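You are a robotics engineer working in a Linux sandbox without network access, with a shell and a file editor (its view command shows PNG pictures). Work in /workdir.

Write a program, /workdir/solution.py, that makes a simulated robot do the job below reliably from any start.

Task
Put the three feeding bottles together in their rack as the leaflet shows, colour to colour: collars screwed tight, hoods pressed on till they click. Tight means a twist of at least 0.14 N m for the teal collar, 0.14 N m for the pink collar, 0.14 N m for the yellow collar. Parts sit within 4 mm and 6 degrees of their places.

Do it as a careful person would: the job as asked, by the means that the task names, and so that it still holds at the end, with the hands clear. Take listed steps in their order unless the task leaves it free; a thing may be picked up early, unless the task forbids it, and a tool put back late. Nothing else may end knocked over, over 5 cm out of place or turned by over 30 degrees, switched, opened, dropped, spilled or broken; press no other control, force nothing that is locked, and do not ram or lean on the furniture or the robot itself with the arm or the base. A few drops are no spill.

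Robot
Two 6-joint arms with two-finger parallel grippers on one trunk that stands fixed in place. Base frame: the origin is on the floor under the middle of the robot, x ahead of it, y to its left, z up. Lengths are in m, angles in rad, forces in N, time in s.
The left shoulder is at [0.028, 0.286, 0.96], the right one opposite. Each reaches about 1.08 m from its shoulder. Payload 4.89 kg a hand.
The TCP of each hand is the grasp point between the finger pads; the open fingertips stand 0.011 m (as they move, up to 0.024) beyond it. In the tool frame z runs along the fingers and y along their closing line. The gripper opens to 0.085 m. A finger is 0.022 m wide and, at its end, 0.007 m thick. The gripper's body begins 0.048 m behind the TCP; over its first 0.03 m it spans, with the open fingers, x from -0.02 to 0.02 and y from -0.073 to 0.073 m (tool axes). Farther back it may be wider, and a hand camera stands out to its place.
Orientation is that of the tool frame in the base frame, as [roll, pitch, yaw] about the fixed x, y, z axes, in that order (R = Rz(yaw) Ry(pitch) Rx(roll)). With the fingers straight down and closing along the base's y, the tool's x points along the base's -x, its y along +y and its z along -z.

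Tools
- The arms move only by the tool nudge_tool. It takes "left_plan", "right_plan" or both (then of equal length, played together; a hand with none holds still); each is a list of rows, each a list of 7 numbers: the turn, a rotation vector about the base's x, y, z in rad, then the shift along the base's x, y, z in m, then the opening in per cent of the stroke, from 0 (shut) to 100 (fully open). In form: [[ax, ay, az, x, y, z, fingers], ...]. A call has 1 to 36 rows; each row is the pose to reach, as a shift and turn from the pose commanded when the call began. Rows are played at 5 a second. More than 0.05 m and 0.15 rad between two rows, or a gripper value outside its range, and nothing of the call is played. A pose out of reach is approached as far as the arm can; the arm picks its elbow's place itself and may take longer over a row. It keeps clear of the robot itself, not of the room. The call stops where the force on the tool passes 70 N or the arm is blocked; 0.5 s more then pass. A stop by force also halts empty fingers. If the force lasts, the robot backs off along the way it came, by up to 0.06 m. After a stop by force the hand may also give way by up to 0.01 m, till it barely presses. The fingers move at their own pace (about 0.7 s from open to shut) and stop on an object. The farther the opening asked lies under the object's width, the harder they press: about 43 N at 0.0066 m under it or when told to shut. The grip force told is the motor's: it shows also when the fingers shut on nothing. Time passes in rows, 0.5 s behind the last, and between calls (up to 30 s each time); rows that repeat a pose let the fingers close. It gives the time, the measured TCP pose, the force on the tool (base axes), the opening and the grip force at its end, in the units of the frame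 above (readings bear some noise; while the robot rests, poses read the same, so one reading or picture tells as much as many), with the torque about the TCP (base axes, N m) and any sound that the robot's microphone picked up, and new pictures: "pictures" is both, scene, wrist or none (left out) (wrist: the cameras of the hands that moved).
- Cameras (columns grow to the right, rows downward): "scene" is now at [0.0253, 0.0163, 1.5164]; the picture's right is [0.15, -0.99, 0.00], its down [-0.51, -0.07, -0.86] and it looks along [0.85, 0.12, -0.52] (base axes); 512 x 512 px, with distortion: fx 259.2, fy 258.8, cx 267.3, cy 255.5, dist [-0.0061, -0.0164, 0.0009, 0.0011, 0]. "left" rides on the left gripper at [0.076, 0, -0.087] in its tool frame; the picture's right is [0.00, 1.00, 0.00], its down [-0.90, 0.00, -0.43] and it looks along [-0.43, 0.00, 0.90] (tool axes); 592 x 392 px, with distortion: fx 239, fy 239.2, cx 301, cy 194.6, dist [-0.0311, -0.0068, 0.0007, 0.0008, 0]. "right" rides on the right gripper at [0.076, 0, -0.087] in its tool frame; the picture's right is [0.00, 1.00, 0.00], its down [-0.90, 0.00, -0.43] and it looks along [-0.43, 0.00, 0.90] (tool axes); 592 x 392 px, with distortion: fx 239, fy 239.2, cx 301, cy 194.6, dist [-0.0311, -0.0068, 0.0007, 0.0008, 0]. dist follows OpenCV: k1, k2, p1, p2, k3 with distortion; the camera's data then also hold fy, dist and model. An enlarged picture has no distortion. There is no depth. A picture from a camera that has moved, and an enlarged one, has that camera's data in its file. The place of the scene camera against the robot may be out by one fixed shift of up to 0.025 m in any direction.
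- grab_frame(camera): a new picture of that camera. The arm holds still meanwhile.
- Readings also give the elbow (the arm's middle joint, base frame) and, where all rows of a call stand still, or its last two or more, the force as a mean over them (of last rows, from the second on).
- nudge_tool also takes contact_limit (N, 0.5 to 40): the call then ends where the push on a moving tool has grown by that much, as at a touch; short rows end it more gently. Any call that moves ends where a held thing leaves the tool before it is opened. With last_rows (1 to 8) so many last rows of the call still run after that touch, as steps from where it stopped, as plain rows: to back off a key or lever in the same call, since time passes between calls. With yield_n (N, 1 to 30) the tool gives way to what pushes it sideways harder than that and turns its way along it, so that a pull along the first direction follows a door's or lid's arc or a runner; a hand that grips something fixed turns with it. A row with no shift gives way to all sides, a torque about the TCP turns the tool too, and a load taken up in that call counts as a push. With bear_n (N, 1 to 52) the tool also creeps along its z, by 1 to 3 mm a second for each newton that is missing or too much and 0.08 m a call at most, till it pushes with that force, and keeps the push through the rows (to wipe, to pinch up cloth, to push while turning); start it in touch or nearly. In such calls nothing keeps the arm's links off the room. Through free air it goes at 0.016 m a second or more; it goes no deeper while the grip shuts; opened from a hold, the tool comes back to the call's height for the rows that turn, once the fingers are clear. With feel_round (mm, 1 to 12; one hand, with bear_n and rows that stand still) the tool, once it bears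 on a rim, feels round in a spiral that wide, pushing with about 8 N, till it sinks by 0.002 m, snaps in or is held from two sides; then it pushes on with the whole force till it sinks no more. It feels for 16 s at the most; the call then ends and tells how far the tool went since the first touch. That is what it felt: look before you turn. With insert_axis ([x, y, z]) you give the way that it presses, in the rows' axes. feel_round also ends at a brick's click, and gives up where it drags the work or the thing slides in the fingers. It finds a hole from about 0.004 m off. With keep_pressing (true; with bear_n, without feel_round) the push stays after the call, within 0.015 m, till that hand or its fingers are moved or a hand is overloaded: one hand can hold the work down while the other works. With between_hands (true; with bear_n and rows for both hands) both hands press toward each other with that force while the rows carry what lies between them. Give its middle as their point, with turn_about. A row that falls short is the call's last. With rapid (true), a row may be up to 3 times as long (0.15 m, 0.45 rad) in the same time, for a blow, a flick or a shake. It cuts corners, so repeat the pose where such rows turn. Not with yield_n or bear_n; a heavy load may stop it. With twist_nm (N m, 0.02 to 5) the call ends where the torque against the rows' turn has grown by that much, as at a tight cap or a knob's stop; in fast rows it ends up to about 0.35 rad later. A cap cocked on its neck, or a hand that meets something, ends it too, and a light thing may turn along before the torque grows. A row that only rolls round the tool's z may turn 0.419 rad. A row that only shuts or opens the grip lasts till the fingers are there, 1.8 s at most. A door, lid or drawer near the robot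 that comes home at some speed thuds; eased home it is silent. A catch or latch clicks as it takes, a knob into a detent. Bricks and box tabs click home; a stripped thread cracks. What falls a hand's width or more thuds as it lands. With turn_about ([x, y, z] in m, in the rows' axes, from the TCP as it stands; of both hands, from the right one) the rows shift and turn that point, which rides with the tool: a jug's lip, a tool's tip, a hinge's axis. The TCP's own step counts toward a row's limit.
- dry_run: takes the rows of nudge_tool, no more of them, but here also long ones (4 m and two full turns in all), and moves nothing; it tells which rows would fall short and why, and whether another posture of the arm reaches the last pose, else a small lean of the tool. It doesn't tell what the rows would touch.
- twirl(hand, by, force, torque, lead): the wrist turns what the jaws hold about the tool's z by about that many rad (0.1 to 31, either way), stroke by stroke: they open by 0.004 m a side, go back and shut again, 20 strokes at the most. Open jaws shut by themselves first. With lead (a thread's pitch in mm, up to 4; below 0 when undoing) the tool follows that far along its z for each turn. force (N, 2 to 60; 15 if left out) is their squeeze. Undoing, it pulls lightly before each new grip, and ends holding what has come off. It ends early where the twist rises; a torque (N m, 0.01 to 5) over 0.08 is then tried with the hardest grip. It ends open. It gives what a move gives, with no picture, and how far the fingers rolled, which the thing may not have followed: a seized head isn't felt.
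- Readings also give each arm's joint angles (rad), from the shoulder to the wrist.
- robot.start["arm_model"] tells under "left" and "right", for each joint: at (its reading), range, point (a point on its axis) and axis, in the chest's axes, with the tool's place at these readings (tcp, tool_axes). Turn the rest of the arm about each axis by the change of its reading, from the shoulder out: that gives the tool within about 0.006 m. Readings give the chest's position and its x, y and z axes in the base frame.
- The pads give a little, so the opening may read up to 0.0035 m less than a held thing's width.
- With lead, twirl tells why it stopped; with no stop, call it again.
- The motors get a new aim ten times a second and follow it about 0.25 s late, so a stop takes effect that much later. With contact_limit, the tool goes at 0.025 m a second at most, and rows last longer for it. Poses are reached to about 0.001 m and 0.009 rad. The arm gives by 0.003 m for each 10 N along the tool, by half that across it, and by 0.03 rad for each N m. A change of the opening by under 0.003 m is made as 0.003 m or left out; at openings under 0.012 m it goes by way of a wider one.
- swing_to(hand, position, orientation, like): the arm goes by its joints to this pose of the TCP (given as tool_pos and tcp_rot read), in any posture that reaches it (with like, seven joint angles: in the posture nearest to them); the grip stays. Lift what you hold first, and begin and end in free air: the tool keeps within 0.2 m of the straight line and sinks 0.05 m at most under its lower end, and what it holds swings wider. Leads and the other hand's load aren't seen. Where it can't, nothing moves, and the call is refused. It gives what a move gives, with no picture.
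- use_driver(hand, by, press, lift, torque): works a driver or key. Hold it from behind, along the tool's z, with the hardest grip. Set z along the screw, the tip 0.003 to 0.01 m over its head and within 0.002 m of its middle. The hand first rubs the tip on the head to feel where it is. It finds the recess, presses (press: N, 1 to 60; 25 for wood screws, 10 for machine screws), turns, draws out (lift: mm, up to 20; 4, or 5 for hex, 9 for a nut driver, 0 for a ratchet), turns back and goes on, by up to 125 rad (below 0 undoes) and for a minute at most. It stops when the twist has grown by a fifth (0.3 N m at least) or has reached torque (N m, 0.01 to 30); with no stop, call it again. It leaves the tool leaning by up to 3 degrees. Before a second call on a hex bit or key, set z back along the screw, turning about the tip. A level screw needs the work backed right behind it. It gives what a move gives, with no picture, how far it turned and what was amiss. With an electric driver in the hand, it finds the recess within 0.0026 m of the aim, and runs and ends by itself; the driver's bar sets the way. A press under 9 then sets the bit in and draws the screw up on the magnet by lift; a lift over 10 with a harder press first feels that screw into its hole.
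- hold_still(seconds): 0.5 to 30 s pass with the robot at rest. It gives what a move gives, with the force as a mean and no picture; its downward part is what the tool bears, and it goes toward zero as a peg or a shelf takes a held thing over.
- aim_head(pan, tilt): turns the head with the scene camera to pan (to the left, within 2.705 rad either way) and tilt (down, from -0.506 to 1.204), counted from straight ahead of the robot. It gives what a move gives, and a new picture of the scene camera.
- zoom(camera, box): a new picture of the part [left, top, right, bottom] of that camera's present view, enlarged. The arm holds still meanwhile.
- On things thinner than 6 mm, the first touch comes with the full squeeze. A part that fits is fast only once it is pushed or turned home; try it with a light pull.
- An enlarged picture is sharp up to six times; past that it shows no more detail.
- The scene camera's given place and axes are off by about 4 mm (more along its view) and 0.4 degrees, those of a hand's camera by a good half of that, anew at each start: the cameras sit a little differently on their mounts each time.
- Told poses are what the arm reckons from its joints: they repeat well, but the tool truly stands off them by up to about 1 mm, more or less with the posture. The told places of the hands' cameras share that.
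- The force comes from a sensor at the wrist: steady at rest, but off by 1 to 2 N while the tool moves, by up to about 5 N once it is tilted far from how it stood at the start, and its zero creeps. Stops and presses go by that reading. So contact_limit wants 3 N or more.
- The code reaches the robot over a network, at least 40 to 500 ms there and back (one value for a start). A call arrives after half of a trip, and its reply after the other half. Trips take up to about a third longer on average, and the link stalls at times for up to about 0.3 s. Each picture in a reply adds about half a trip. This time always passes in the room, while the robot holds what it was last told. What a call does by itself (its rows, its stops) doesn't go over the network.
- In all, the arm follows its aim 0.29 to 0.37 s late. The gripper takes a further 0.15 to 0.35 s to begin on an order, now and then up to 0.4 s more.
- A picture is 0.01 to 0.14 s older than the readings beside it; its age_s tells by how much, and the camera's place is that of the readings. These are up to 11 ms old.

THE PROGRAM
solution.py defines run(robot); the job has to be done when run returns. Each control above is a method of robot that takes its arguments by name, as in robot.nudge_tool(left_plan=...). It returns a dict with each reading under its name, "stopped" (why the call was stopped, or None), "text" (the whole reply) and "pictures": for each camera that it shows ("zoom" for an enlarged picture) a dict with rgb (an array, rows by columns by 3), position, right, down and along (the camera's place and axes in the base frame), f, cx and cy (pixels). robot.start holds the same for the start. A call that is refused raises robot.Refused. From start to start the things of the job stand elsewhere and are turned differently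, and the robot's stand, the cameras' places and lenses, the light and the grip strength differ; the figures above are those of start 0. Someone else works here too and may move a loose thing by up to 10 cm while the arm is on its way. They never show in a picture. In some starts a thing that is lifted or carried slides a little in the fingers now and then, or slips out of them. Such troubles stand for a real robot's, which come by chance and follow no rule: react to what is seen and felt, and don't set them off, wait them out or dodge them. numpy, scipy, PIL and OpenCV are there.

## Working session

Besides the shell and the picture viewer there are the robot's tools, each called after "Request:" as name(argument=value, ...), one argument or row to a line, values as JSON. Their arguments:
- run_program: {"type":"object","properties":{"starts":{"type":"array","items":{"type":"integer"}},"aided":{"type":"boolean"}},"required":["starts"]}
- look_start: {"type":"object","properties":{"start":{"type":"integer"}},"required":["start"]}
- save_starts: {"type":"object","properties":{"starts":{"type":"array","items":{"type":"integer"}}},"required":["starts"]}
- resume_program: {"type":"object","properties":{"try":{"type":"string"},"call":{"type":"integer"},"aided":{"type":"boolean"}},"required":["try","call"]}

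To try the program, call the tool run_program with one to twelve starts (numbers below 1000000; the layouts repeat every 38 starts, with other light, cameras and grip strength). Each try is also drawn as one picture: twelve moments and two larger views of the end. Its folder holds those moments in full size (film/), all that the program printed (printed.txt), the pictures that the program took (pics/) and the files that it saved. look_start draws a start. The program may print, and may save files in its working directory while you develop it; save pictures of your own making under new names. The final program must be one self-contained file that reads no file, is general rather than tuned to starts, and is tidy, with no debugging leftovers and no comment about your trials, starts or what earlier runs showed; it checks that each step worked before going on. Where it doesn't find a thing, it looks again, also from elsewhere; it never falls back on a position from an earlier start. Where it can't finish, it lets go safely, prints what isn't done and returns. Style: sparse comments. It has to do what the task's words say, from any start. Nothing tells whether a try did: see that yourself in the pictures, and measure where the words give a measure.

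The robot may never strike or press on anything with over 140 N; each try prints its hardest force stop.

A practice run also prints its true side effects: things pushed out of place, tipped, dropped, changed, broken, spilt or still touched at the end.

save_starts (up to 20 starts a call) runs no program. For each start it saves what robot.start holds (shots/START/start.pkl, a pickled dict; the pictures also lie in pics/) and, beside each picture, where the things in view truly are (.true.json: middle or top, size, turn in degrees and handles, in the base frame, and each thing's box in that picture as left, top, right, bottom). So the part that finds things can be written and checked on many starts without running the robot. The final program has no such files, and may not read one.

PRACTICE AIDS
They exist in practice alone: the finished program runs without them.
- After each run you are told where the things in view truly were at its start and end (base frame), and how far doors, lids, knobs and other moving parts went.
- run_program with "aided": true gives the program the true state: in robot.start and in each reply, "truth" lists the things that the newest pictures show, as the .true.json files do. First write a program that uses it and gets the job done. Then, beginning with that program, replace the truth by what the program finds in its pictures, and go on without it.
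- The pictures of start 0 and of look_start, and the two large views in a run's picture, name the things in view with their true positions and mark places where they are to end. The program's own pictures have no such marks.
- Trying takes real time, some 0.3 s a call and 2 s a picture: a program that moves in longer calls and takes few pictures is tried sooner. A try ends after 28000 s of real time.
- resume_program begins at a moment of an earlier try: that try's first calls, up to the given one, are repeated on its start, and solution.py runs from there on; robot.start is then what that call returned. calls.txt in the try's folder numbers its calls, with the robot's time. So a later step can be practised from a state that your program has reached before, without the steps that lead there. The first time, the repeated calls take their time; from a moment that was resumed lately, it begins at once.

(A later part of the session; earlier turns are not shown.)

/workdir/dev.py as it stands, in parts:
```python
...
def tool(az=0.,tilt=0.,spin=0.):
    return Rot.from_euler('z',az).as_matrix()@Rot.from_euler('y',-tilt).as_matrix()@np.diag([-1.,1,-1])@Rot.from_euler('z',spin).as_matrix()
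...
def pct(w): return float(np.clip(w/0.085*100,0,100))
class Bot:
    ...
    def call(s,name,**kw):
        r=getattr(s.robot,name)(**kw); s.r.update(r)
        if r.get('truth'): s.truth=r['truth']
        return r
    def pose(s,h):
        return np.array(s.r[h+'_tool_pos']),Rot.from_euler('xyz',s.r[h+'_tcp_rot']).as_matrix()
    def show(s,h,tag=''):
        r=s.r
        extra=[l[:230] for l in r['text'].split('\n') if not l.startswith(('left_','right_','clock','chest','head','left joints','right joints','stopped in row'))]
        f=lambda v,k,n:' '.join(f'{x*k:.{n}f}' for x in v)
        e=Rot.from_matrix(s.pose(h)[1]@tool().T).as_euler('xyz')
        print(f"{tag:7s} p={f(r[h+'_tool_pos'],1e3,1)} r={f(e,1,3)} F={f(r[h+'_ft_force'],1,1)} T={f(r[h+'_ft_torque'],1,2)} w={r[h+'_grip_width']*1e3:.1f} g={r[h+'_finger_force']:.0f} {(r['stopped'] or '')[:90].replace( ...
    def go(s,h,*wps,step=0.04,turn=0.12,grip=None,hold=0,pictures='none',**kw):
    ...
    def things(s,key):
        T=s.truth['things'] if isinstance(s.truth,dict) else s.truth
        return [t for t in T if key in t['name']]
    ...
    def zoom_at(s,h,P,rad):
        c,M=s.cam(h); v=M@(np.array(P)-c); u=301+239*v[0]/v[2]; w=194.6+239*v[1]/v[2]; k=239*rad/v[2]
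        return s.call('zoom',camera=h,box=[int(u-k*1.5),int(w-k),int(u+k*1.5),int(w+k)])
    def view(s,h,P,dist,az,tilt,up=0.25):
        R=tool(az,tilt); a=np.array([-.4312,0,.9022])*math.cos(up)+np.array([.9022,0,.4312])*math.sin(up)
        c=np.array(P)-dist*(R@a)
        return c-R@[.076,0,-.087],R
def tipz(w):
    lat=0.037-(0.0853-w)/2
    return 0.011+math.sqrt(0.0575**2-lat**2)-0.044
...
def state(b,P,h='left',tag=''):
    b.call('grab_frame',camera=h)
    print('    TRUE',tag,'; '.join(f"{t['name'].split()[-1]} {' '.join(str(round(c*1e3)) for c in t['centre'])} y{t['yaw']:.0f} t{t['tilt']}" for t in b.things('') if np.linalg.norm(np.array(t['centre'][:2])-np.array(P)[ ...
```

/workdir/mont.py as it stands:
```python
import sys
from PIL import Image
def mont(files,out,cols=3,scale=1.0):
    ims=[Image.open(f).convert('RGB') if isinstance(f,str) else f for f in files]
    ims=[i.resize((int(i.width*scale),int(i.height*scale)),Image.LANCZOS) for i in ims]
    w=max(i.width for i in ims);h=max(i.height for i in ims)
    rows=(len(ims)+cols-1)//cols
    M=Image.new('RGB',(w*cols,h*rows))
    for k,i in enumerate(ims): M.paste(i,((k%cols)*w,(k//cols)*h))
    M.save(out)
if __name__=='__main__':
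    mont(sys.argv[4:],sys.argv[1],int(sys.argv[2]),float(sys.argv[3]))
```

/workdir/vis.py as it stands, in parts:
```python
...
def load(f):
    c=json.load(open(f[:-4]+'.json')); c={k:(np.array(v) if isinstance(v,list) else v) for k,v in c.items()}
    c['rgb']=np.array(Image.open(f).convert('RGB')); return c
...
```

View /workdir/v/a.png

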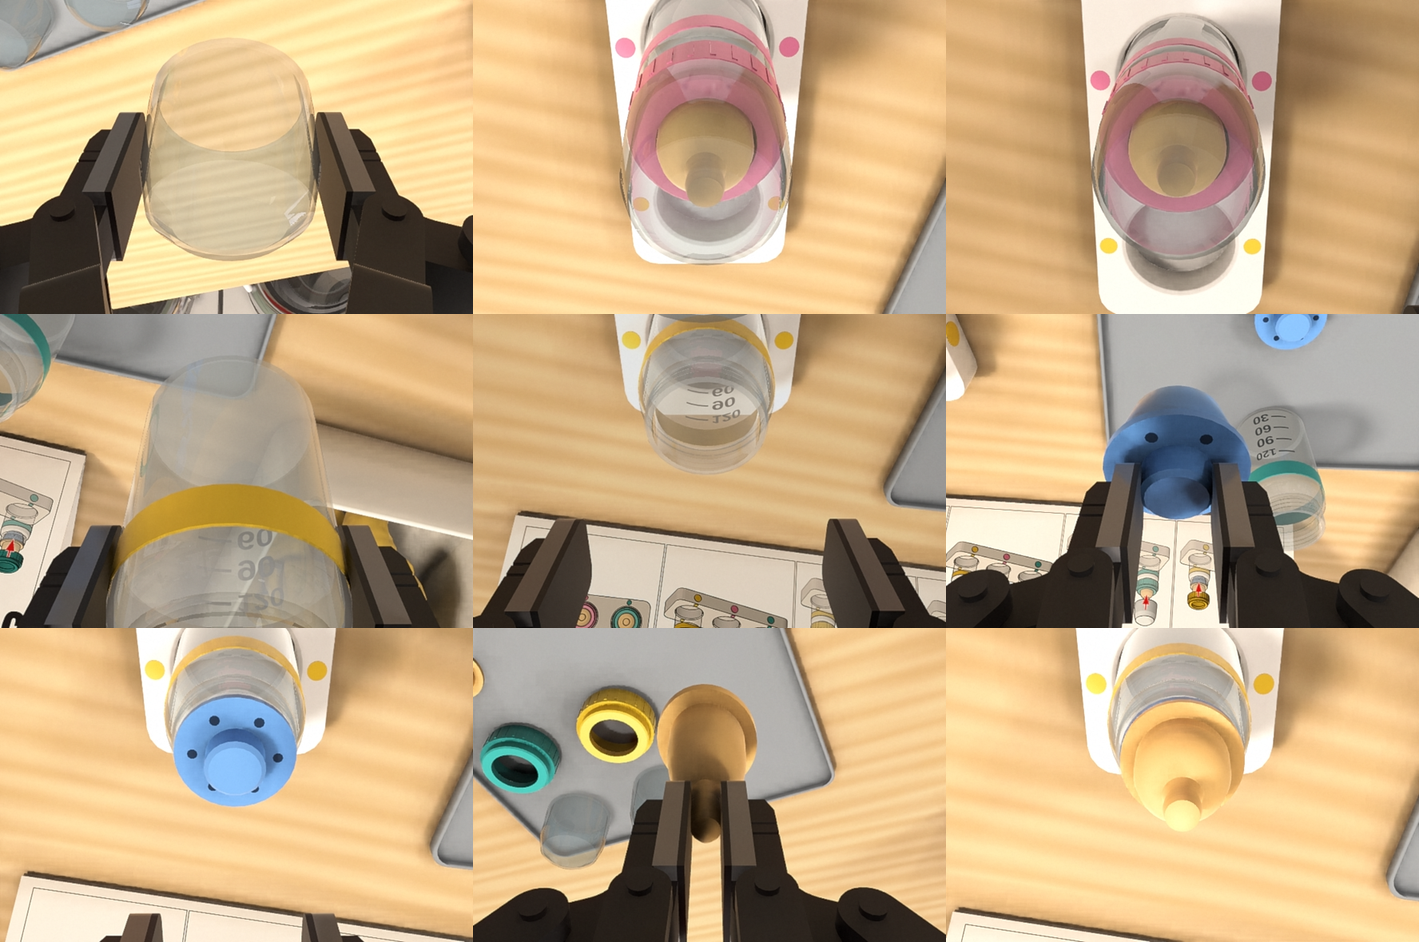

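```bash
cd /workdir; tail -1 runs/012_start22/calls.txt; cat > solution.py <<'E'
import sys; sys.path.insert(0,'/workdir')
from dev import *
def run(robot):
    b=Bot(robot); h='left'
    C=np.array([.7405,.304,.754])
    b.go(h,b.pose(h)[0]+[0,0,.02])
    b.go(h,([C[0],C[1],.97],tool(.19)),grip=0,hold=3)
    b.go(h,[C[0],C[1],.925])
    b.go(h,[C[0],C[1],.905],contact_limit=3,step=.001); b.show(h,'touch')
    for F in(10,16,22,30,40):
        r=b.go(h,b.pose(h),hold=6,bear_n=F,keep_pressing=True); b.show(h,'F%d'%F); state(b,C)
        print([k for k in r if not k.startswith(('left_','right_'))])
    b.go(h,[C[0],C[1],.96]); b.go(h,grip=pct(.07),hold=1)
    b.go(h,[C[0],C[1],.847+.014+tipz(.055)]); b.go(h,grip=pct(.049),hold=1); b.show(h,'grip')
    b.go(h,b.pose(h)[0]+[0,0,.006],step=.002,hold=2); b.show(h,'pull'); state(b,C)
    b.go(h,b.pose(h)[0]-[0,0,.006],step=.002,hold=2)
    b.go(h,grip=pct(.07),hold=1)
    b.go(h,[C[0],C[1],.795+tipz(.055)+.037]); b.go(h,grip=pct(.04),hold=1); b.show(h,'grip')
    for d in([0,.02,0],[.03,0,0],[.04,0,0]):
        b.go(h,b.pose(h)[0]+d,step=.005); b.show(h,'drag'); state(b,b.pose(h)[0])
    b.go(h,grip=pct(.07),hold=1); b.go(h,b.pose(h)[0]+[0,0,.1]); state(b,b.pose(h)[0])
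E

```

```text
240 341.8 s zoom
```

Request:
resume_program(
  try="runs/012_start22",
  call=240,
  aided=true,
)

```text
start 22: the program ran to its end; ended at 385 s after 33 calls; force stops 0; side effects: none; picture: runs/013_start22/film.png
truly, at the start (base frame, m): bottle rack middle [0.739, 0.304, 0.754], turned 11.0 degrees; teal feeding bottle middle [0.888, 0.586, 0.791], turned -70.0 degrees; air vent middle [0.699, 0.607, 0.76], turned 151.0 degrees; bottle teat middle [0.708, 0.102, 0.764], turned 95.0 degrees; pink feeding bottle middle [0.892, 0.505, 0.791], turned 10.0 degrees; air vent middle [0.778, 0.572, 0.76], turned 38.0 degrees; bottle teat middle [0.731, 0.184, 0.76], turned -156.0 degrees; yellow feeding bottle middle [0.83, 0.693, 0.791], turned 113.0 degrees; air vent middle [0.748, 0.502, 0.76], turned -87.0 degrees; bottle teat middle [0.71, -0.09, 0.764], turned -90.0 degrees; teal collar middle [0.79, -0.09, 0.755], turned -90.0 degrees; bottle hood middle [0.87, 0.08, 0.767], turned -90.0 degrees; pink collar middle [0.796, 0.092, 0.755], turned 76.0 degrees; bottle hood middle [0.87, -0.005, 0.767], turned -90.0 degrees; yellow collar middle [0.79, -0.005, 0.755], turned -90.0 degrees; bottle hood middle [0.87, -0.09, 0.767], turned -90.0 degrees
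truly, at the end (base frame, m): bottle rack middle [0.797, 0.322, 0.754], turned 11.0 degrees; teal feeding bottle middle [0.888, 0.586, 0.791], turned -70.0 degrees; bottle teat middle [0.878, 0.339, 0.863], turned 124.0 degrees; pink feeding bottle middle [0.797, 0.321, 0.793], turned 71.0 degrees; air vent middle [0.778, 0.572, 0.76], turned 38.0 degrees; bottle teat middle [0.796, 0.32, 0.863], turned -164.0 degrees; yellow feeding bottle middle [0.879, 0.338, 0.793], turned 109.0 degrees; air vent middle [0.879, 0.339, 0.837], turned -89.0 degrees; bottle teat middle [0.712, -0.095, 0.764], turned -90.0 degrees; teal collar middle [0.792, -0.096, 0.755], turned -90.0 degrees; bottle hood middle [0.797, 0.321, 0.868], turned -61.0 degrees; pink collar middle [0.797, 0.321, 0.841], turned -128.0 degrees; bottle hood middle [0.872, -0.011, 0.767], turned -90.0 degrees; yellow collar middle [0.792, -0.011, 0.755], turned -90.0 degrees; bottle hood middle [0.872, -0.096, 0.767], turned -90.0 degrees; bottle leaflet middle [1.089, 0.42, 0.873], turned -91.0 degrees
h', 'pictures']
F22     p=741.1 303.6 914.5 r=-0.002 -0.004 0.191 F=-1.6 0.6 22.0 T=0.05 0.11 0.01 w=0.0 g=32  ['heard: snap']
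    TRUE  rack 739 304 754 y11 t0; bottle 741 303 793 y71 t0; teat 741 303 863 y-165 t0; hood 741 303 868 y-61 t0; collar 741 303 841 y-129 t0
['stopped', 'text', 'clock', "left joints allow a turn about the tool's z of", 'chest position', 'chest axes', 'head pan, tilt', 'heard', 'truth', 'pictures']
F30     p=741.4 303.7 914.4 r=-0.002 -0.004 0.191 F=-2.7 0.6 30.1 T=-0.01 0.16 0.01 w=0.0 g=32  
    TRUE  rack 739 304 754 y11 t0; bottle 741 304 793 y71 t0; teat 741 303 863 y-165 t0; hood 741 303 868 y-61 t0; collar 741 303 841 y-129 t0
['stopped', 'text', 'clock', "left joints allow a turn about the tool's z of", 'chest position', 'chest axes', 'head pan, tilt', 'truth', 'pictures']
F40     p=741.6 303.9 914.2 r=-0.002 -0.004 0.191 F=-4.3 0.6 40.2 T=0.02 0.28 0.01 w=0.0 g=32  
    TRUE  rack 739 304 754 y11 t0; bottle 741 304 793 y71 t0; teat 741 303 863 y-165 t0; hood 741 303 868 y-61 t0; collar 741 303 841 y-129 t0
['stopped', 'text', 'clock', "left joints allow a turn about the tool's z of", 'chest position', 'chest axes', 'head pan, tilt', 'truth', 'pictures']
grip    p=740.7 304.1 881.8 r=-0.002 0.002 0.189 F=-0.4 0.1 0.8 T=0.00 -0.06 0.01 w=54.0 g=24  
pull    p=740.6 304.3 887.5 r=-0.002 0.002 0.191 F=-0.7 0.0 -1.1 T=0.01 -0.08 -0.02 w=54.0 g=24  
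    TRUE  rack 739 304 754 y11 t0; bottle 740 304 799 y71 t0; teat 740 303 869 y-165 t0; hood 740 304 874 y-61 t0; collar 740 304 847 y-129 t0
grip    p=740.6 304.1 852.2 r=-0.002 0.003 0.191 F=0.3 -0.2 1.1 T=0.01 0.03 0.00 w=54.0 g=42  
drag    p=740.7 321.7 852.3 r=-0.010 0.004 0.189 F=0.5 -5.2 2.0 T=-0.37 0.05 0.00 w=54.0 g=42  
    TRUE  rack 740 319 754 y10 t0; bottle 740 321 794 y70 t1; teat 740 321 864 y-165 t1; hood 740 322 869 y-61 t1; collar 740 321 842 y-129 t1
drag    p=769.6 324.0 853.2 r=0.008 0.012 0.189 F=-5.9 0.3 6.1 T=-0.04 0.39 -0.04 w=54.0 g=42  
    TRUE  rack 762 322 754 y10 t0; bottle 766 323 795 y71 t4; teat 770 323 865 y-164 t4; hood 771 324 870 y-61 t4; collar 769 324 843 y-128 t4
drag    p=809.0 324.0 853.8 r=0.009 0.015 0.187 F=-7.4 -0.5 6.6 T=0.09 0.53 -0.09 w=53.6 g=42  
    TRUE  rack 797 322 754 y11 t0; bottle 802 323 796 y72 t7; teat 811 323 865 y-163 t7; hood 812 324 870 y-60 t7; collar 809 324 843 y-127 t7
    TRUE  rack 797 322 754 y11 t0; bottle 797 321 793 y71 t0; teat 796 320 863 y-164 t0; hood 797 321 868 y-61 t0; collar 797 321 841 y-128 t0
```

```bash
cd /workdir; R=$(ls -d runs/*_start* | tail -1); head -14 $R/printed.txt | cut -c1-330
```

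```text
touch   p=741.2 304.2 916.0 r=-0.002 0.002 0.189 F=-0.1 -0.3 1.3 T=0.05 -0.02 0.03 w=0.0 g=32 stopped in row 12 the force on the tool changed by as much as was asked; the  
F10     p=741.4 304.0 915.7 r=-0.002 -0.002 0.189 F=-0.4 0.1 10.4 T=0.00 0.04 0.02 w=0.0 g=32  
    TRUE  rack 739 304 754 y11 t0; bottle 740 304 793 y70 t0; teat 740 303 863 y-165 t0; hood 741 304 869 y-61 t0; collar 740 304 841 y-129 t0
['stopped', 'text', 'clock', "left joints allow a turn about the tool's z of", 'chest position', 'chest axes', 'head pan, tilt', 'truth', 'pictures']
F16     p=741.3 303.6 915.6 r=-0.002 -0.002 0.191 F=-0.5 0.6 14.2 T=0.02 0.08 0.03 w=0.0 g=32  
    TRUE  rack 739 304 754 y11 t0; bottle 740 304 793 y70 t0; teat 740 303 863 y-165 t0; hood 741 303 869 y-61 t0; collar 741 303 841 y-129 t0
['stopped', 'text', 'clock', "left joints allow a turn about the tool's z of", 'chest position', 'chest axes', 'head pan, tilt', 'truth', 'pictures']
F22     p=741.1 303.6 914.5 r=-0.002 -0.004 0.191 F=-1.6 0.6 22.0 T=0.05 0.11 0.01 w=0.0 g=32  ['heard: snap']
    TRUE  rack 739 304 754 y11 t0; bottle 741 303 793 y71 t0; teat 741 303 863 y-165 t0; hood 741 303 868 y-61 t0; collar 741 303 841 y-129 t0
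['stopped', 'text', 'clock', "left joints allow a turn about the tool's z of", 'chest position', 'chest axes', 'head pan, tilt', 'heard', 'truth', 'pictures']
F30     p=741.4 303.7 914.4 r=-0.002 -0.004 0.191 F=-2.7 0.6 30.1 T=-0.01 0.16 0.01 w=0.0 g=32  
    TRUE  rack 739 304 754 y11 t0; bottle 741 304 793 y71 t0; teat 741 303 863 y-165 t0; hood 741 303 868 y-61 t0; collar 741 303 841 y-129 t0
['stopped', 'text', 'clock', "left joints allow a turn about the tool's z of", 'chest position', 'chest axes', 'head pan, tilt', 'truth', 'pictures']
F40     p=741.6 303.9 914.2 r=-0.002 -0.004 0.191 F=-4.3 0.6 40.2 T=0.02 0.28 0.01 w=0.0 g=32  
```

```bash
cd /workdir
mkdir -p data; cat > solution.py <<'E'
import sys,pickle,zlib; sys.path.insert(0,'/workdir')
from dev import *
def run(robot):
    b=Bot(robot); D={'start':{k:v for k,v in robot.start.items() if k!='pictures'},'pics':[]}; seen={}
    def keep(tag,h,r,t=None):
        pic=r['pictures'].get('zoom') or r['pictures'][h]
        D['pics'].append(dict(tag=tag,hand=h,pic=pic,pose=b.pose(h),thing=t,truth=b.things('')))
        for t in b.things(''): seen[(t['name'],tuple(np.round(t['centre'],2)))]=t
    def wide(h,y):
        b.go(h,([.82,y,1.05],tool()),hold=1); keep('wide',h,b.call('grab_frame',camera=h))
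    def some(key): return [t for t in seen.values() if key in t['name'] and 'tray' not in t['name']]
    def zoom(tag,h,t,rad): keep(tag,h,b.zoom_at(h,t['centre'],rad),t)
    def close(h,t,dist,az,tilt,up,rad=.04,tag='close'):
        b.go(h,b.view(h,t['centre'],dist,az,tilt,up),hold=1); zoom(tag,h,t,rad)
    wide('right',-.17)
    for t in some('hood')+some('teat')[:2]+some('collar')[:1]: zoom('far','right',t,.05)
    c=min(some('collar'),key=lambda t:t['centre'][1])
    for v in((.2,.2,0,.2),(.2,1.5,0,.1),(.2,-1.3,0,.1),(.3,.2,.4,.4)): close('right',c,*v,tag='cal')
    for t in some('hood')[:2]: close('right',t,.2,.4,.5,.2)
    b.go('right',([.75,-.3,1.05],tool()),([.55,-.45,1.05],tool()))
    wide('left',.52)
    for t in some('feeding')[:2]+some('vent')[:1]: zoom('far','left',t,.06)
    close('left',min(some('feeding'),key=lambda t:t['centre'][0]),.26,0,.2,.2,.055)
    c=min(some('vent'),key=lambda t:t['centre'][0])
    for v in((.22,0,0,.2),(.22,1.4,0,.1),(.22,-1.4,0,.1),(.3,0,.4,.4)): close('left',c,*v,tag='cal')
    wide('left',.22)
    zoom('far','left',some('rack')[0],.13)
    t=max(some('teat'),key=lambda t:t['centre'][1]); zoom('far','left',t,.05); close('left',t,.22,-.3,.25,.2)
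    close('left',some('rack')[0],.3,0,.1,.25,.11)
    D['all']=list(seen.values())
    pickle.dump(D,open('data.pkl','wb'))
E
```

```text
(no output)
```

Request:
run_program(
  starts=[38,41,47,48,51,66,67,75],
  aided=true,
)

```text
start 38: the program ran to its end; ended at 64 s after 44 calls; force stops 0; side effects: none; picture: runs/014_start38/film.png
truly, at the start (base frame, m): bottle rack middle [0.912, 0.205, 0.754], turned -180.0 degrees; teal feeding bottle middle [0.907, 0.449, 0.791], turned -114.0 degrees; air vent middle [0.794, 0.544, 0.76], turned -159.0 degrees; bottle teat middle [0.83, -0.076, 0.764], turned -89.0 degrees; pink feeding bottle middle [0.938, 0.363, 0.791], turned -13.0 degrees; air vent middle [0.791, 0.477, 0.76], turned 161.0 degrees; bottle teat middle [0.83, -0.142, 0.764], turned 80.0 degrees; yellow feeding bottle middle [0.955, 0.54, 0.791], turned -90.0 degrees; air vent middle [0.835, 0.37, 0.76], turned -90.0 degrees; bottle teat middle [0.834, -0.246, 0.764], turned -89.0 degrees; teal collar middle [0.914, -0.245, 0.755], turned -89.0 degrees; bottle hood middle [0.99, -0.073, 0.767], turned -89.0 degrees; pink collar middle [0.91, -0.075, 0.755], turned -89.0 degrees; bottle hood middle [0.992, -0.158, 0.767], turned -89.0 degrees; yellow collar middle [0.912, -0.16, 0.755], turned -89.0 degrees; bottle hood middle [1.003, -0.246, 0.767], turned 88.0 degrees
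truly, at the end (base frame, m): bottle rack middle [0.912, 0.205, 0.754], turned -180.0 degrees; teal feeding bottle middle [0.907, 0.449, 0.791], turned -114.0 degrees; air vent middle [0.794, 0.544, 0.76], turned -159.0 degrees; bottle teat middle [0.83, -0.076, 0.764], turned -89.0 degrees; pink feeding bottle middle [0.938, 0.363, 0.791], turned -13.0 degrees; air vent middle [0.791, 0.477, 0.76], turned 161.0 degrees; bottle teat middle [0.83, -0.142, 0.764], turned 80.0 degrees; yellow feeding bottle middle [0.955, 0.54, 0.791], turned -90.0 degrees; air vent middle [0.835, 0.37, 0.76], turned -90.0 degrees; bottle teat middle [0.834, -0.246, 0.764], turned -89.0 degrees; teal collar middle [0.914, -0.245, 0.755], turned -89.0 degrees; bottle hood middle [0.99, -0.073, 0.767], turned -89.0 degrees; pink collar middle [0.91, -0.075, 0.755], turned -89.0 degrees; bottle hood middle [0.992, -0.158, 0.767], turned -89.0 degrees; yellow collar middle [0.912, -0.16, 0.755], turned -89.0 degrees; bottle hood middle [1.003, -0.246, 0.767], turned 88.0 degrees

start 41: the program ran to its end; ended at 57 s after 44 calls; force stops 0; side effects: none; picture: runs/014_start41/film.png
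truly, at the start (base frame, m): bottle rack middle [0.79, 0.292, 0.754], turned -17.0 degrees; teal feeding bottle middle [0.855, 0.555, 0.791], turned -90.0 degrees; air vent middle [0.726, 0.657, 0.76], turned 30.0 degrees; bottle teat middle [0.72, 0.139, 0.76], turned 168.0 degrees; pink feeding bottle middle [0.855, 0.47, 0.791], turned -90.0 degrees; air vent middle [0.778, 0.547, 0.76], turned -135.0 degrees; bottle teat middle [0.71, -0.055, 0.764], turned -90.0 degrees; air vent middle [0.735, 0.47, 0.76], turned -90.0 degrees; bottle teat middle [0.71, -0.14, 0.764], turned -90.0 degrees; teal collar middle [0.79, -0.14, 0.755], turned -90.0 degrees; bottle hood middle [0.87, 0.03, 0.767], turned -90.0 degrees; pink collar middle [0.79, 0.03, 0.755], turned -90.0 degrees; bottle hood middle [0.87, -0.055, 0.767], turned -90.0 degrees; yellow collar middle [0.79, -0.055, 0.755], turned -90.0 degrees; bottle hood middle [0.873, -0.159, 0.767], turned -22.0 degrees; collar tray middle [0.79, -0.055, 0.745], turned -90.0 degrees
truly, at the end (base frame, m): bottle rack middle [0.79, 0.292, 0.754], turned -17.0 degrees; teal feeding bottle middle [0.855, 0.555, 0.791], turned -90.0 degrees; air vent middle [0.726, 0.657, 0.76], turned 30.0 degrees; bottle teat middle [0.72, 0.139, 0.76], turned 168.0 degrees; pink feeding bottle middle [0.855, 0.47, 0.791], turned -90.0 degrees; air vent middle [0.778, 0.547, 0.76], turned -135.0 degrees; bottle teat middle [0.71, -0.055, 0.764], turned -90.0 degrees; yellow feeding bottle middle [0.882, 0.635, 0.791], turned -52.0 degrees; air vent middle [0.735, 0.47, 0.76], turned -90.0 degrees; bottle teat middle [0.71, -0.14, 0.764], turned -90.0 degrees; teal collar middle [0.79, -0.14, 0.755], turned -90.0 degrees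; bottle hood middle [0.87, 0.03, 0.767], turned -90.0 degrees; pink collar middle [0.79, 0.03, 0.755], turned -90.0 degrees; bottle hood middle [0.87, -0.055, 0.767], turned -90.0 degrees; yellow collar middle [0.79, -0.055, 0.755], turned -90.0 degrees; bottle hood middle [0.873, -0.159, 0.767], turned -22.0 degrees

start 47: the program crashed; ended at 3 s after 6 calls; force stops 0; side effects: none; picture: runs/014_start47/film.png
truly, at the start (base frame, m): bottle rack middle [0.734, 0.382, 0.754], turned -14.0 degrees; teal feeding bottle middle [0.872, 0.623, 0.791], turned -177.0 degrees; air vent middle [0.776, 0.615, 0.76], turned 78.0 degrees; bottle teat middle [0.724, 0.199, 0.76], turned 97.0 degrees; pink feeding bottle middle [0.855, 0.52, 0.791], turned -90.0 degrees; air vent middle [0.708, 0.602, 0.76], turned -109.0 degrees; bottle teat middle [0.721, 0.06, 0.764], turned 55.0 degrees; yellow feeding bottle middle [0.837, 0.705, 0.791], turned 80.0 degrees; air vent middle [0.735, 0.52, 0.76], turned -90.0 degrees; bottle teat middle [0.723, -0.095, 0.764], turned -89.0 degrees; teal collar middle [0.803, -0.094, 0.755], turned -89.0 degrees; bottle hood middle [0.88, 0.077, 0.767], turned -89.0 degrees; pink collar middle [0.8, 0.076, 0.755], turned -89.0 degrees; bottle hood middle [0.881, -0.008, 0.767], turned -89.0 degrees; yellow collar middle [0.801, -0.009, 0.755], turned -89.0 degrees; bottle hood middle [0.883, -0.093, 0.767], turned -89.0 degrees
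truly, at the end (base frame, m): bottle rack middle [0.734, 0.382, 0.754], turned -14.0 degrees; teal feeding bottle middle [0.872, 0.623, 0.791], turned -177.0 degrees; air vent middle [0.776, 0.615, 0.76], turned 78.0 degrees; bottle teat middle [0.724, 0.199, 0.76], turned 97.0 degrees; pink feeding bottle middle [0.855, 0.52, 0.791], turned -90.0 degrees; air vent middle [0.708, 0.602, 0.76], turned -109.0 degrees; bottle teat middle [0.721, 0.06, 0.764], turned 55.0 degrees; yellow feeding bottle middle [0.837, 0.705, 0.791], turned 80.0 degrees; air vent middle [0.735, 0.52, 0.76], turned -90.0 degrees; bottle teat middle [0.723, -0.095, 0.764], turned -89.0 degrees; teal collar middle [0.803, -0.094, 0.755], turned -89.0 degrees; bottle hood middle [0.88, 0.077, 0.767], turned -89.0 degrees; pink collar middle [0.8, 0.076, 0.755], turned -89.0 degrees; bottle hood middle [0.881, -0.008, 0.767], turned -89.0 degrees; yellow collar middle [0.801, -0.009, 0.755], turned -89.0 degrees; bottle hood middle [0.883, -0.093, 0.767], turned -89.0 degrees
Traceback (most recent call last):
  File "solution.py", line 16, in run
    for t in some('hood')+some('teat')[:2]+some('collar')[:1]: zoom('far','right',t,.05)
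                                                               ~~~~^^^^^^^^^^^^^^^^^^^^^
  File "solution.py", line 12, in zoom
    def zoom(tag,h,t,rad): keep(tag,h,b.zoom_at(h,t['centre'],rad),t)
                                      ~~~~~~~~~^^^^^^^^^^^^^^^^^^^
  File "/workdir/dev.py", line 51, in zoom_at
    return s.call('zoom',camera=h,box=[int(u-k*1.5),int(w-k),int(u+k*1.5),int(w+k)])
           ~~~~~~^^^^^^^^^^^^^^^^^^^^^^^^^^^^^^^^^^^^^^^^^^^^^^^^^^^^^^^^^^^^^^^^^^^
  File "/workdir/dev.py", line 14, in call
    r=getattr(s.robot,name)(**kw); s.r.update(r)
Refused: 620 is not a number from 0 to 592

start 48: the program ran to its end; ended at 60 s after 44 calls; force stops 0; side effects: none; picture: runs/014_start48/film.png
truly, at the start (base frame, m): bottle rack middle [0.824, 0.266, 0.754], turned 158.0 degrees; teal feeding bottle middle [0.933, 0.538, 0.791], turned 80.0 degrees; air vent middle [0.831, 0.626, 0.76], turned -119.0 degrees; bottle teat middle [0.735, 0.13, 0.76], turned 114.0 degrees; pink feeding bottle middle [0.908, 0.466, 0.791], turned -91.0 degrees; air vent middle [0.827, 0.553, 0.76], turned 164.0 degrees; bottle teat middle [0.774, 0.029, 0.764], turned 83.0 degrees; yellow feeding bottle middle [0.91, 0.636, 0.791], turned -91.0 degrees; air vent middle [0.788, 0.468, 0.76], turned -91.0 degrees; bottle teat middle [0.76, -0.14, 0.764], turned -90.0 degrees; teal collar middle [0.84, -0.14, 0.755], turned -90.0 degrees; bottle hood middle [0.92, 0.03, 0.767], turned -90.0 degrees; pink collar middle [0.848, 0.041, 0.755], turned 87.0 degrees; bottle hood middle [0.92, -0.055, 0.767], turned -90.0 degrees; yellow collar middle [0.84, -0.055, 0.755], turned -90.0 degrees; bottle hood middle [0.92, -0.14, 0.767], turned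 -90.0 degrees
truly, at the end (base frame, m): bottle rack middle [0.824, 0.266, 0.754], turned 158.0 degrees; teal feeding bottle middle [0.933, 0.538, 0.791], turned 80.0 degrees; air vent middle [0.831, 0.626, 0.76], turned -119.0 degrees; bottle teat middle [0.735, 0.13, 0.76], turned 114.0 degrees; pink feeding bottle middle [0.908, 0.466, 0.791], turned -91.0 degrees; air vent middle [0.827, 0.553, 0.76], turned 164.0 degrees; bottle teat middle [0.774, 0.029, 0.764], turned 83.0 degrees; yellow feeding bottle middle [0.91, 0.636, 0.791], turned -91.0 degrees; air vent middle [0.788, 0.468, 0.76], turned -91.0 degrees; bottle teat middle [0.76, -0.14, 0.764], turned -90.0 degrees; teal collar middle [0.84, -0.14, 0.755], turned -90.0 degrees; bottle hood middle [0.92, 0.03, 0.767], turned -90.0 degrees; pink collar middle [0.848, 0.041, 0.755], turned 87.0 degrees; bottle hood middle [0.92, -0.055, 0.767], turned -90.0 degrees; yellow collar middle [0.84, -0.055, 0.755], turned -90.0 degrees; bottle hood middle [0.92, -0.14, 0.767], turned -90.0 degrees

start 51: the program crashed; ended at 4 s after 6 calls; force stops 0; side effects: none; picture: runs/014_start51/film.png
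truly, at the start (base frame, m): bottle rack middle [0.854, 0.325, 0.754], turned 16.0 degrees; teal feeding bottle middle [0.882, 0.613, 0.791], turned 34.0 degrees; air vent middle [0.837, 0.711, 0.76], turned 9.0 degrees; bottle teat middle [0.771, 0.201, 0.76], turned -73.0 degrees; pink feeding bottle middle [0.873, 0.519, 0.791], turned -75.0 degrees; air vent middle [0.785, 0.605, 0.76], turned -90.0 degrees; bottle teat middle [0.768, 0.06, 0.764], turned -4.0 degrees; yellow feeding bottle middle [0.905, 0.69, 0.791], turned -90.0 degrees; air vent middle [0.785, 0.52, 0.76], turned -90.0 degrees; bottle teat middle [0.768, -0.089, 0.764], turned -87.0 degrees; teal collar middle [0.848, -0.085, 0.755], turned -87.0 degrees; bottle hood middle [0.919, 0.089, 0.767], turned -87.0 degrees; pink collar middle [0.84, 0.085, 0.755], turned -87.0 degrees; bottle hood middle [0.924, 0.004, 0.767], turned -87.0 degrees; yellow collar middle [0.844, 0.0, 0.755], turned -87.0 degrees; bottle hood middle [0.928, -0.081, 0.767], turned -87.0 degrees
truly, at the end (base frame, m): bottle rack middle [0.854, 0.325, 0.754], turned 16.0 degrees; teal feeding bottle middle [0.882, 0.613, 0.791], turned 34.0 degrees; air vent middle [0.837, 0.711, 0.76], turned 9.0 degrees; bottle teat middle [0.771, 0.201, 0.76], turned -73.0 degrees; pink feeding bottle middle [0.873, 0.519, 0.791], turned -75.0 degrees; air vent middle [0.785, 0.605, 0.76], turned -90.0 degrees; bottle teat middle [0.768, 0.06, 0.764], turned -4.0 degrees; yellow feeding bottle middle [0.905, 0.69, 0.791], turned -90.0 degrees; air vent middle [0.785, 0.52, 0.76], turned -90.0 degrees; bottle teat middle [0.768, -0.089, 0.764], turned -87.0 degrees; teal collar middle [0.848, -0.085, 0.755], turned -87.0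 degrees; bottle hood middle [0.919, 0.089, 0.767], turned -87.0 degrees; pink collar middle [0.84, 0.085, 0.755], turned -87.0 degrees; bottle hood middle [0.924, 0.004, 0.767], turned -87.0 degrees; yellow collar middle [0.844, 0.0, 0.755], turned -87.0 degrees; bottle hood middle [0.928, -0.081, 0.767], turned -87.0 degrees
Traceback (most recent call last):
  File "solution.py", line 16, in run
    for t in some('hood')+some('teat')[:2]+some('collar')[:1]: zoom('far','right',t,.05)
                                                               ~~~~^^^^^^^^^^^^^^^^^^^^^
  File "solution.py", line 12, in zoom
    def zoom(tag,h,t,rad): keep(tag,h,b.zoom_at(h,t['centre'],rad),t)
                                      ~~~~~~~~~^^^^^^^^^^^^^^^^^^^
  File "/workdir/dev.py", line 51, in zoom_at
    return s.call('zoom',camera=h,box=[int(u-k*1.5),int(w-k),int(u+k*1.5),int(w+k)])
           ~~~~~~^^^^^^^^^^^^^^^^^^^^^^^^^^^^^^^^^^^^^^^^^^^^^^^^^^^^^^^^^^^^^^^^^^^
  File "/workdir/dev.py", line 14, in call
    r=getattr(s.robot,name)(**kw); s.r.update(r)
Refused: 604 is not a number from 0 to 592

start 66: the program ran to its end; ended at 72 s after 44 calls; force stops 0; side effects: none; picture: runs/014_start66/film.png
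truly, at the start (base frame, m): bottle rack middle [0.832, 0.295, 0.754], turned -1.0 degrees; teal feeding bottle middle [0.905, 0.555, 0.791], turned -90.0 degrees; air vent middle [0.785, 0.64, 0.76], turned -90.0 degrees; bottle teat middle [0.966, 0.107, 0.76], turned 151.0 degrees; pink feeding bottle middle [0.916, 0.479, 0.791], turned 29.0 degrees; air vent middle [0.746, 0.542, 0.76], turned -98.0 degrees; bottle teat middle [0.733, 0.151, 0.76], turned 132.0 degrees; yellow feeding bottle middle [0.889, 0.634, 0.791], turned -168.0 degrees; air vent middle [0.785, 0.47, 0.76], turned -90.0 degrees; bottle teat middle [0.76, -0.14, 0.764], turned -90.0 degrees; teal collar middle [0.84, -0.14, 0.755], turned -90.0 degrees; bottle hood middle [0.92, 0.03, 0.767], turned -90.0 degrees; pink collar middle [0.84, 0.03, 0.755], turned -90.0 degrees; bottle hood middle [0.929, -0.062, 0.767], turned -76.0 degrees; yellow collar middle [0.84, -0.055, 0.755], turned -90.0 degrees; bottle hood middle [0.92, -0.14, 0.767], turned -90.0 degrees
truly, at the end (base frame, m): bottle rack middle [0.832, 0.295, 0.754], turned -1.0 degrees; teal feeding bottle middle [0.905, 0.555, 0.791], turned -90.0 degrees; air vent middle [0.785, 0.64, 0.76], turned -90.0 degrees; bottle teat middle [0.966, 0.107, 0.76], turned 151.0 degrees; pink feeding bottle middle [0.916, 0.479, 0.791], turned 29.0 degrees; air vent middle [0.746, 0.542, 0.76], turned -98.0 degrees; bottle teat middle [0.733, 0.151, 0.76], turned 132.0 degrees; yellow feeding bottle middle [0.889, 0.634, 0.791], turned -168.0 degrees; air vent middle [0.785, 0.47, 0.76], turned -90.0 degrees; bottle teat middle [0.76, -0.14, 0.764], turned -90.0 degrees; teal collar middle [0.84, -0.14, 0.755], turned -90.0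 degrees; bottle hood middle [0.92, 0.03, 0.767], turned -90.0 degrees; pink collar middle [0.84, 0.03, 0.755], turned -90.0 degrees; bottle hood middle [0.929, -0.062, 0.767], turned -76.0 degrees; yellow collar middle [0.84, -0.055, 0.755], turned -90.0 degrees; bottle hood middle [0.92, -0.14, 0.767], turned -90.0 degrees

start 67: the program ran to its end; ended at 73 s after 44 calls; force stops 0; side effects: none; picture: runs/014_start67/film.png
truly, at the start (base frame, m): bottle rack middle [0.873, 0.118, 0.754], turned -101.0 degrees; teal feeding bottle middle [0.905, 0.405, 0.791], turned -90.0 degrees; air vent middle [0.737, 0.469, 0.76], turned -99.0 degrees; bottle teat middle [0.76, -0.12, 0.764], turned -90.0 degrees; pink feeding bottle middle [0.852, 0.311, 0.791], turned 15.0 degrees; air vent middle [0.837, 0.519, 0.76], turned 91.0 degrees; bottle teat middle [0.696, 0.076, 0.76], turned -55.0 degrees; yellow feeding bottle middle [0.905, 0.49, 0.791], turned -90.0 degrees; air vent middle [0.785, 0.32, 0.76], turned -90.0 degrees; bottle teat middle [0.76, -0.29, 0.764], turned -90.0 degrees; teal collar middle [0.84, -0.29, 0.755], turned -90.0 degrees; bottle hood middle [0.92, -0.12, 0.767], turned -90.0 degrees; pink collar middle [0.84, -0.12, 0.755], turned -90.0 degrees; bottle hood middle [0.92, -0.205, 0.767], turned -90.0 degrees; yellow collar middle [0.84, -0.205, 0.755], turned -90.0 degrees; bottle hood middle [0.92, -0.29, 0.767], turned -90.0 degrees
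truly, at the end (base frame, m): bottle rack middle [0.873, 0.118, 0.754], turned -101.0 degrees; teal feeding bottle middle [0.905, 0.405, 0.791], turned -90.0 degrees; air vent middle [0.737, 0.469, 0.76], turned -99.0 degrees; bottle teat middle [0.76, -0.12, 0.764], turned -90.0 degrees; pink feeding bottle middle [0.852, 0.311, 0.791], turned 15.0 degrees; air vent middle [0.837, 0.519, 0.76], turned 91.0 degrees; bottle teat middle [0.696, 0.076, 0.76], turned -55.0 degrees; yellow feeding bottle middle [0.905, 0.49, 0.791], turned -90.0 degrees; air vent middle [0.785, 0.32, 0.76], turned -90.0 degrees; bottle teat middle [0.76, -0.29, 0.764], turned -90.0 degrees; teal collar middle [0.84, -0.29, 0.755], turned -90.0 degrees; bottle hood middle [0.92, -0.12, 0.767], turned -90.0 degrees; pink collar middle [0.84, -0.12, 0.755], turned -90.0 degrees; bottle hood middle [0.92, -0.205, 0.767], turned -90.0 degrees; yellow collar middle [0.84, -0.205, 0.755], turned -90.0 degrees; bottle hood middle [0.92, -0.29, 0.767], turned -90.0 degrees

start 75: the program ran to its end; ended at 61 s after 44 calls; force stops 0; side effects: none; picture: runs/014_start75/film.png
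truly, at the start (base frame, m): bottle rack middle [0.871, 0.335, 0.754], turned -157.0 degrees; teal feeding bottle middle [0.904, 0.591, 0.791], turned -90.0 degrees; air vent middle [0.823, 0.689, 0.76], turned 155.0 degrees; bottle teat middle [0.777, 0.083, 0.764], turned -92.0 degrees; pink feeding bottle middle [0.904, 0.506, 0.791], turned -90.0 degrees; air vent middle [0.753, 0.58, 0.76], turned -35.0 degrees; bottle teat middle [0.76, 0.01, 0.764], turned -142.0 degrees; yellow feeding bottle middle [0.923, 0.69, 0.791], turned -79.0 degrees; air vent middle [0.784, 0.506, 0.76], turned -90.0 degrees; bottle teat middle [0.771, -0.087, 0.764], turned -92.0 degrees; teal collar middle [0.851, -0.09, 0.755], turned -92.0 degrees; bottle hood middle [0.949, 0.077, 0.767], turned 55.0 degrees; pink collar middle [0.857, 0.08, 0.755], turned -92.0 degrees; bottle hood middle [0.934, -0.008, 0.767], turned -92.0 degrees; yellow collar middle [0.854, -0.005, 0.755], turned -92.0 degrees; bottle hood middle [0.931, -0.093, 0.767], turned -92.0 degrees
truly, at the end (base frame, m): bottle rack middle [0.871, 0.335, 0.754], turned -157.0 degrees; teal feeding bottle middle [0.904, 0.591, 0.791], turned -90.0 degrees; air vent middle [0.823, 0.689, 0.76], turned 155.0 degrees; bottle teat middle [0.777, 0.083, 0.764], turned -92.0 degrees; pink feeding bottle middle [0.904, 0.506, 0.791], turned -90.0 degrees; air vent middle [0.753, 0.58, 0.76], turned -35.0 degrees; bottle teat middle [0.76, 0.01, 0.764], turned -142.0 degrees; yellow feeding bottle middle [0.923, 0.69, 0.791], turned -79.0 degrees; air vent middle [0.784, 0.506, 0.76], turned -90.0 degrees; bottle teat middle [0.771, -0.087, 0.764], turned -92.0 degrees; teal collar middle [0.851, -0.09, 0.755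], turned -92.0 degrees; bottle hood middle [0.949, 0.077, 0.767], turned 55.0 degrees; pink collar middle [0.857, 0.08, 0.755], turned -92.0 degrees; bottle hood middle [0.934, -0.008, 0.767], turned -92.0 degrees; yellow collar middle [0.854, -0.005, 0.755], turned -92.0 degrees; bottle hood middle [0.931, -0.093, 0.767], turned -92.0 degrees
```

```bash
cd /workdir; ls runs | tail -9; find . -name 'data.pkl' | head -20
```

```text
013_start22
014_start38
014_start41
014_start47
014_start48
014_start51
014_start66
014_start67
014_start75
./runs/014_start38/data.pkl
./runs/014_start41/data.pkl
./runs/014_start66/data.pkl
./runs/014_start75/data.pkl
./runs/014_start67/data.pkl
./runs/014_start48/data.pkl
```

```bash
cd /workdir
python3 - <<'E'
import pickle,glob
from mont import mont
from PIL import Image
ims=[]
for s in (41,66,75):
    D=pickle.load(open(f'runs/014_start{s}/data.pkl','rb'))
    ims+=[Image.fromarray(p['pic']['rgb']) for p in D['pics'] if p['tag']=='wide']
mont(ims,'v/a.png',3,.9)
E
```

```text
(no output)
```

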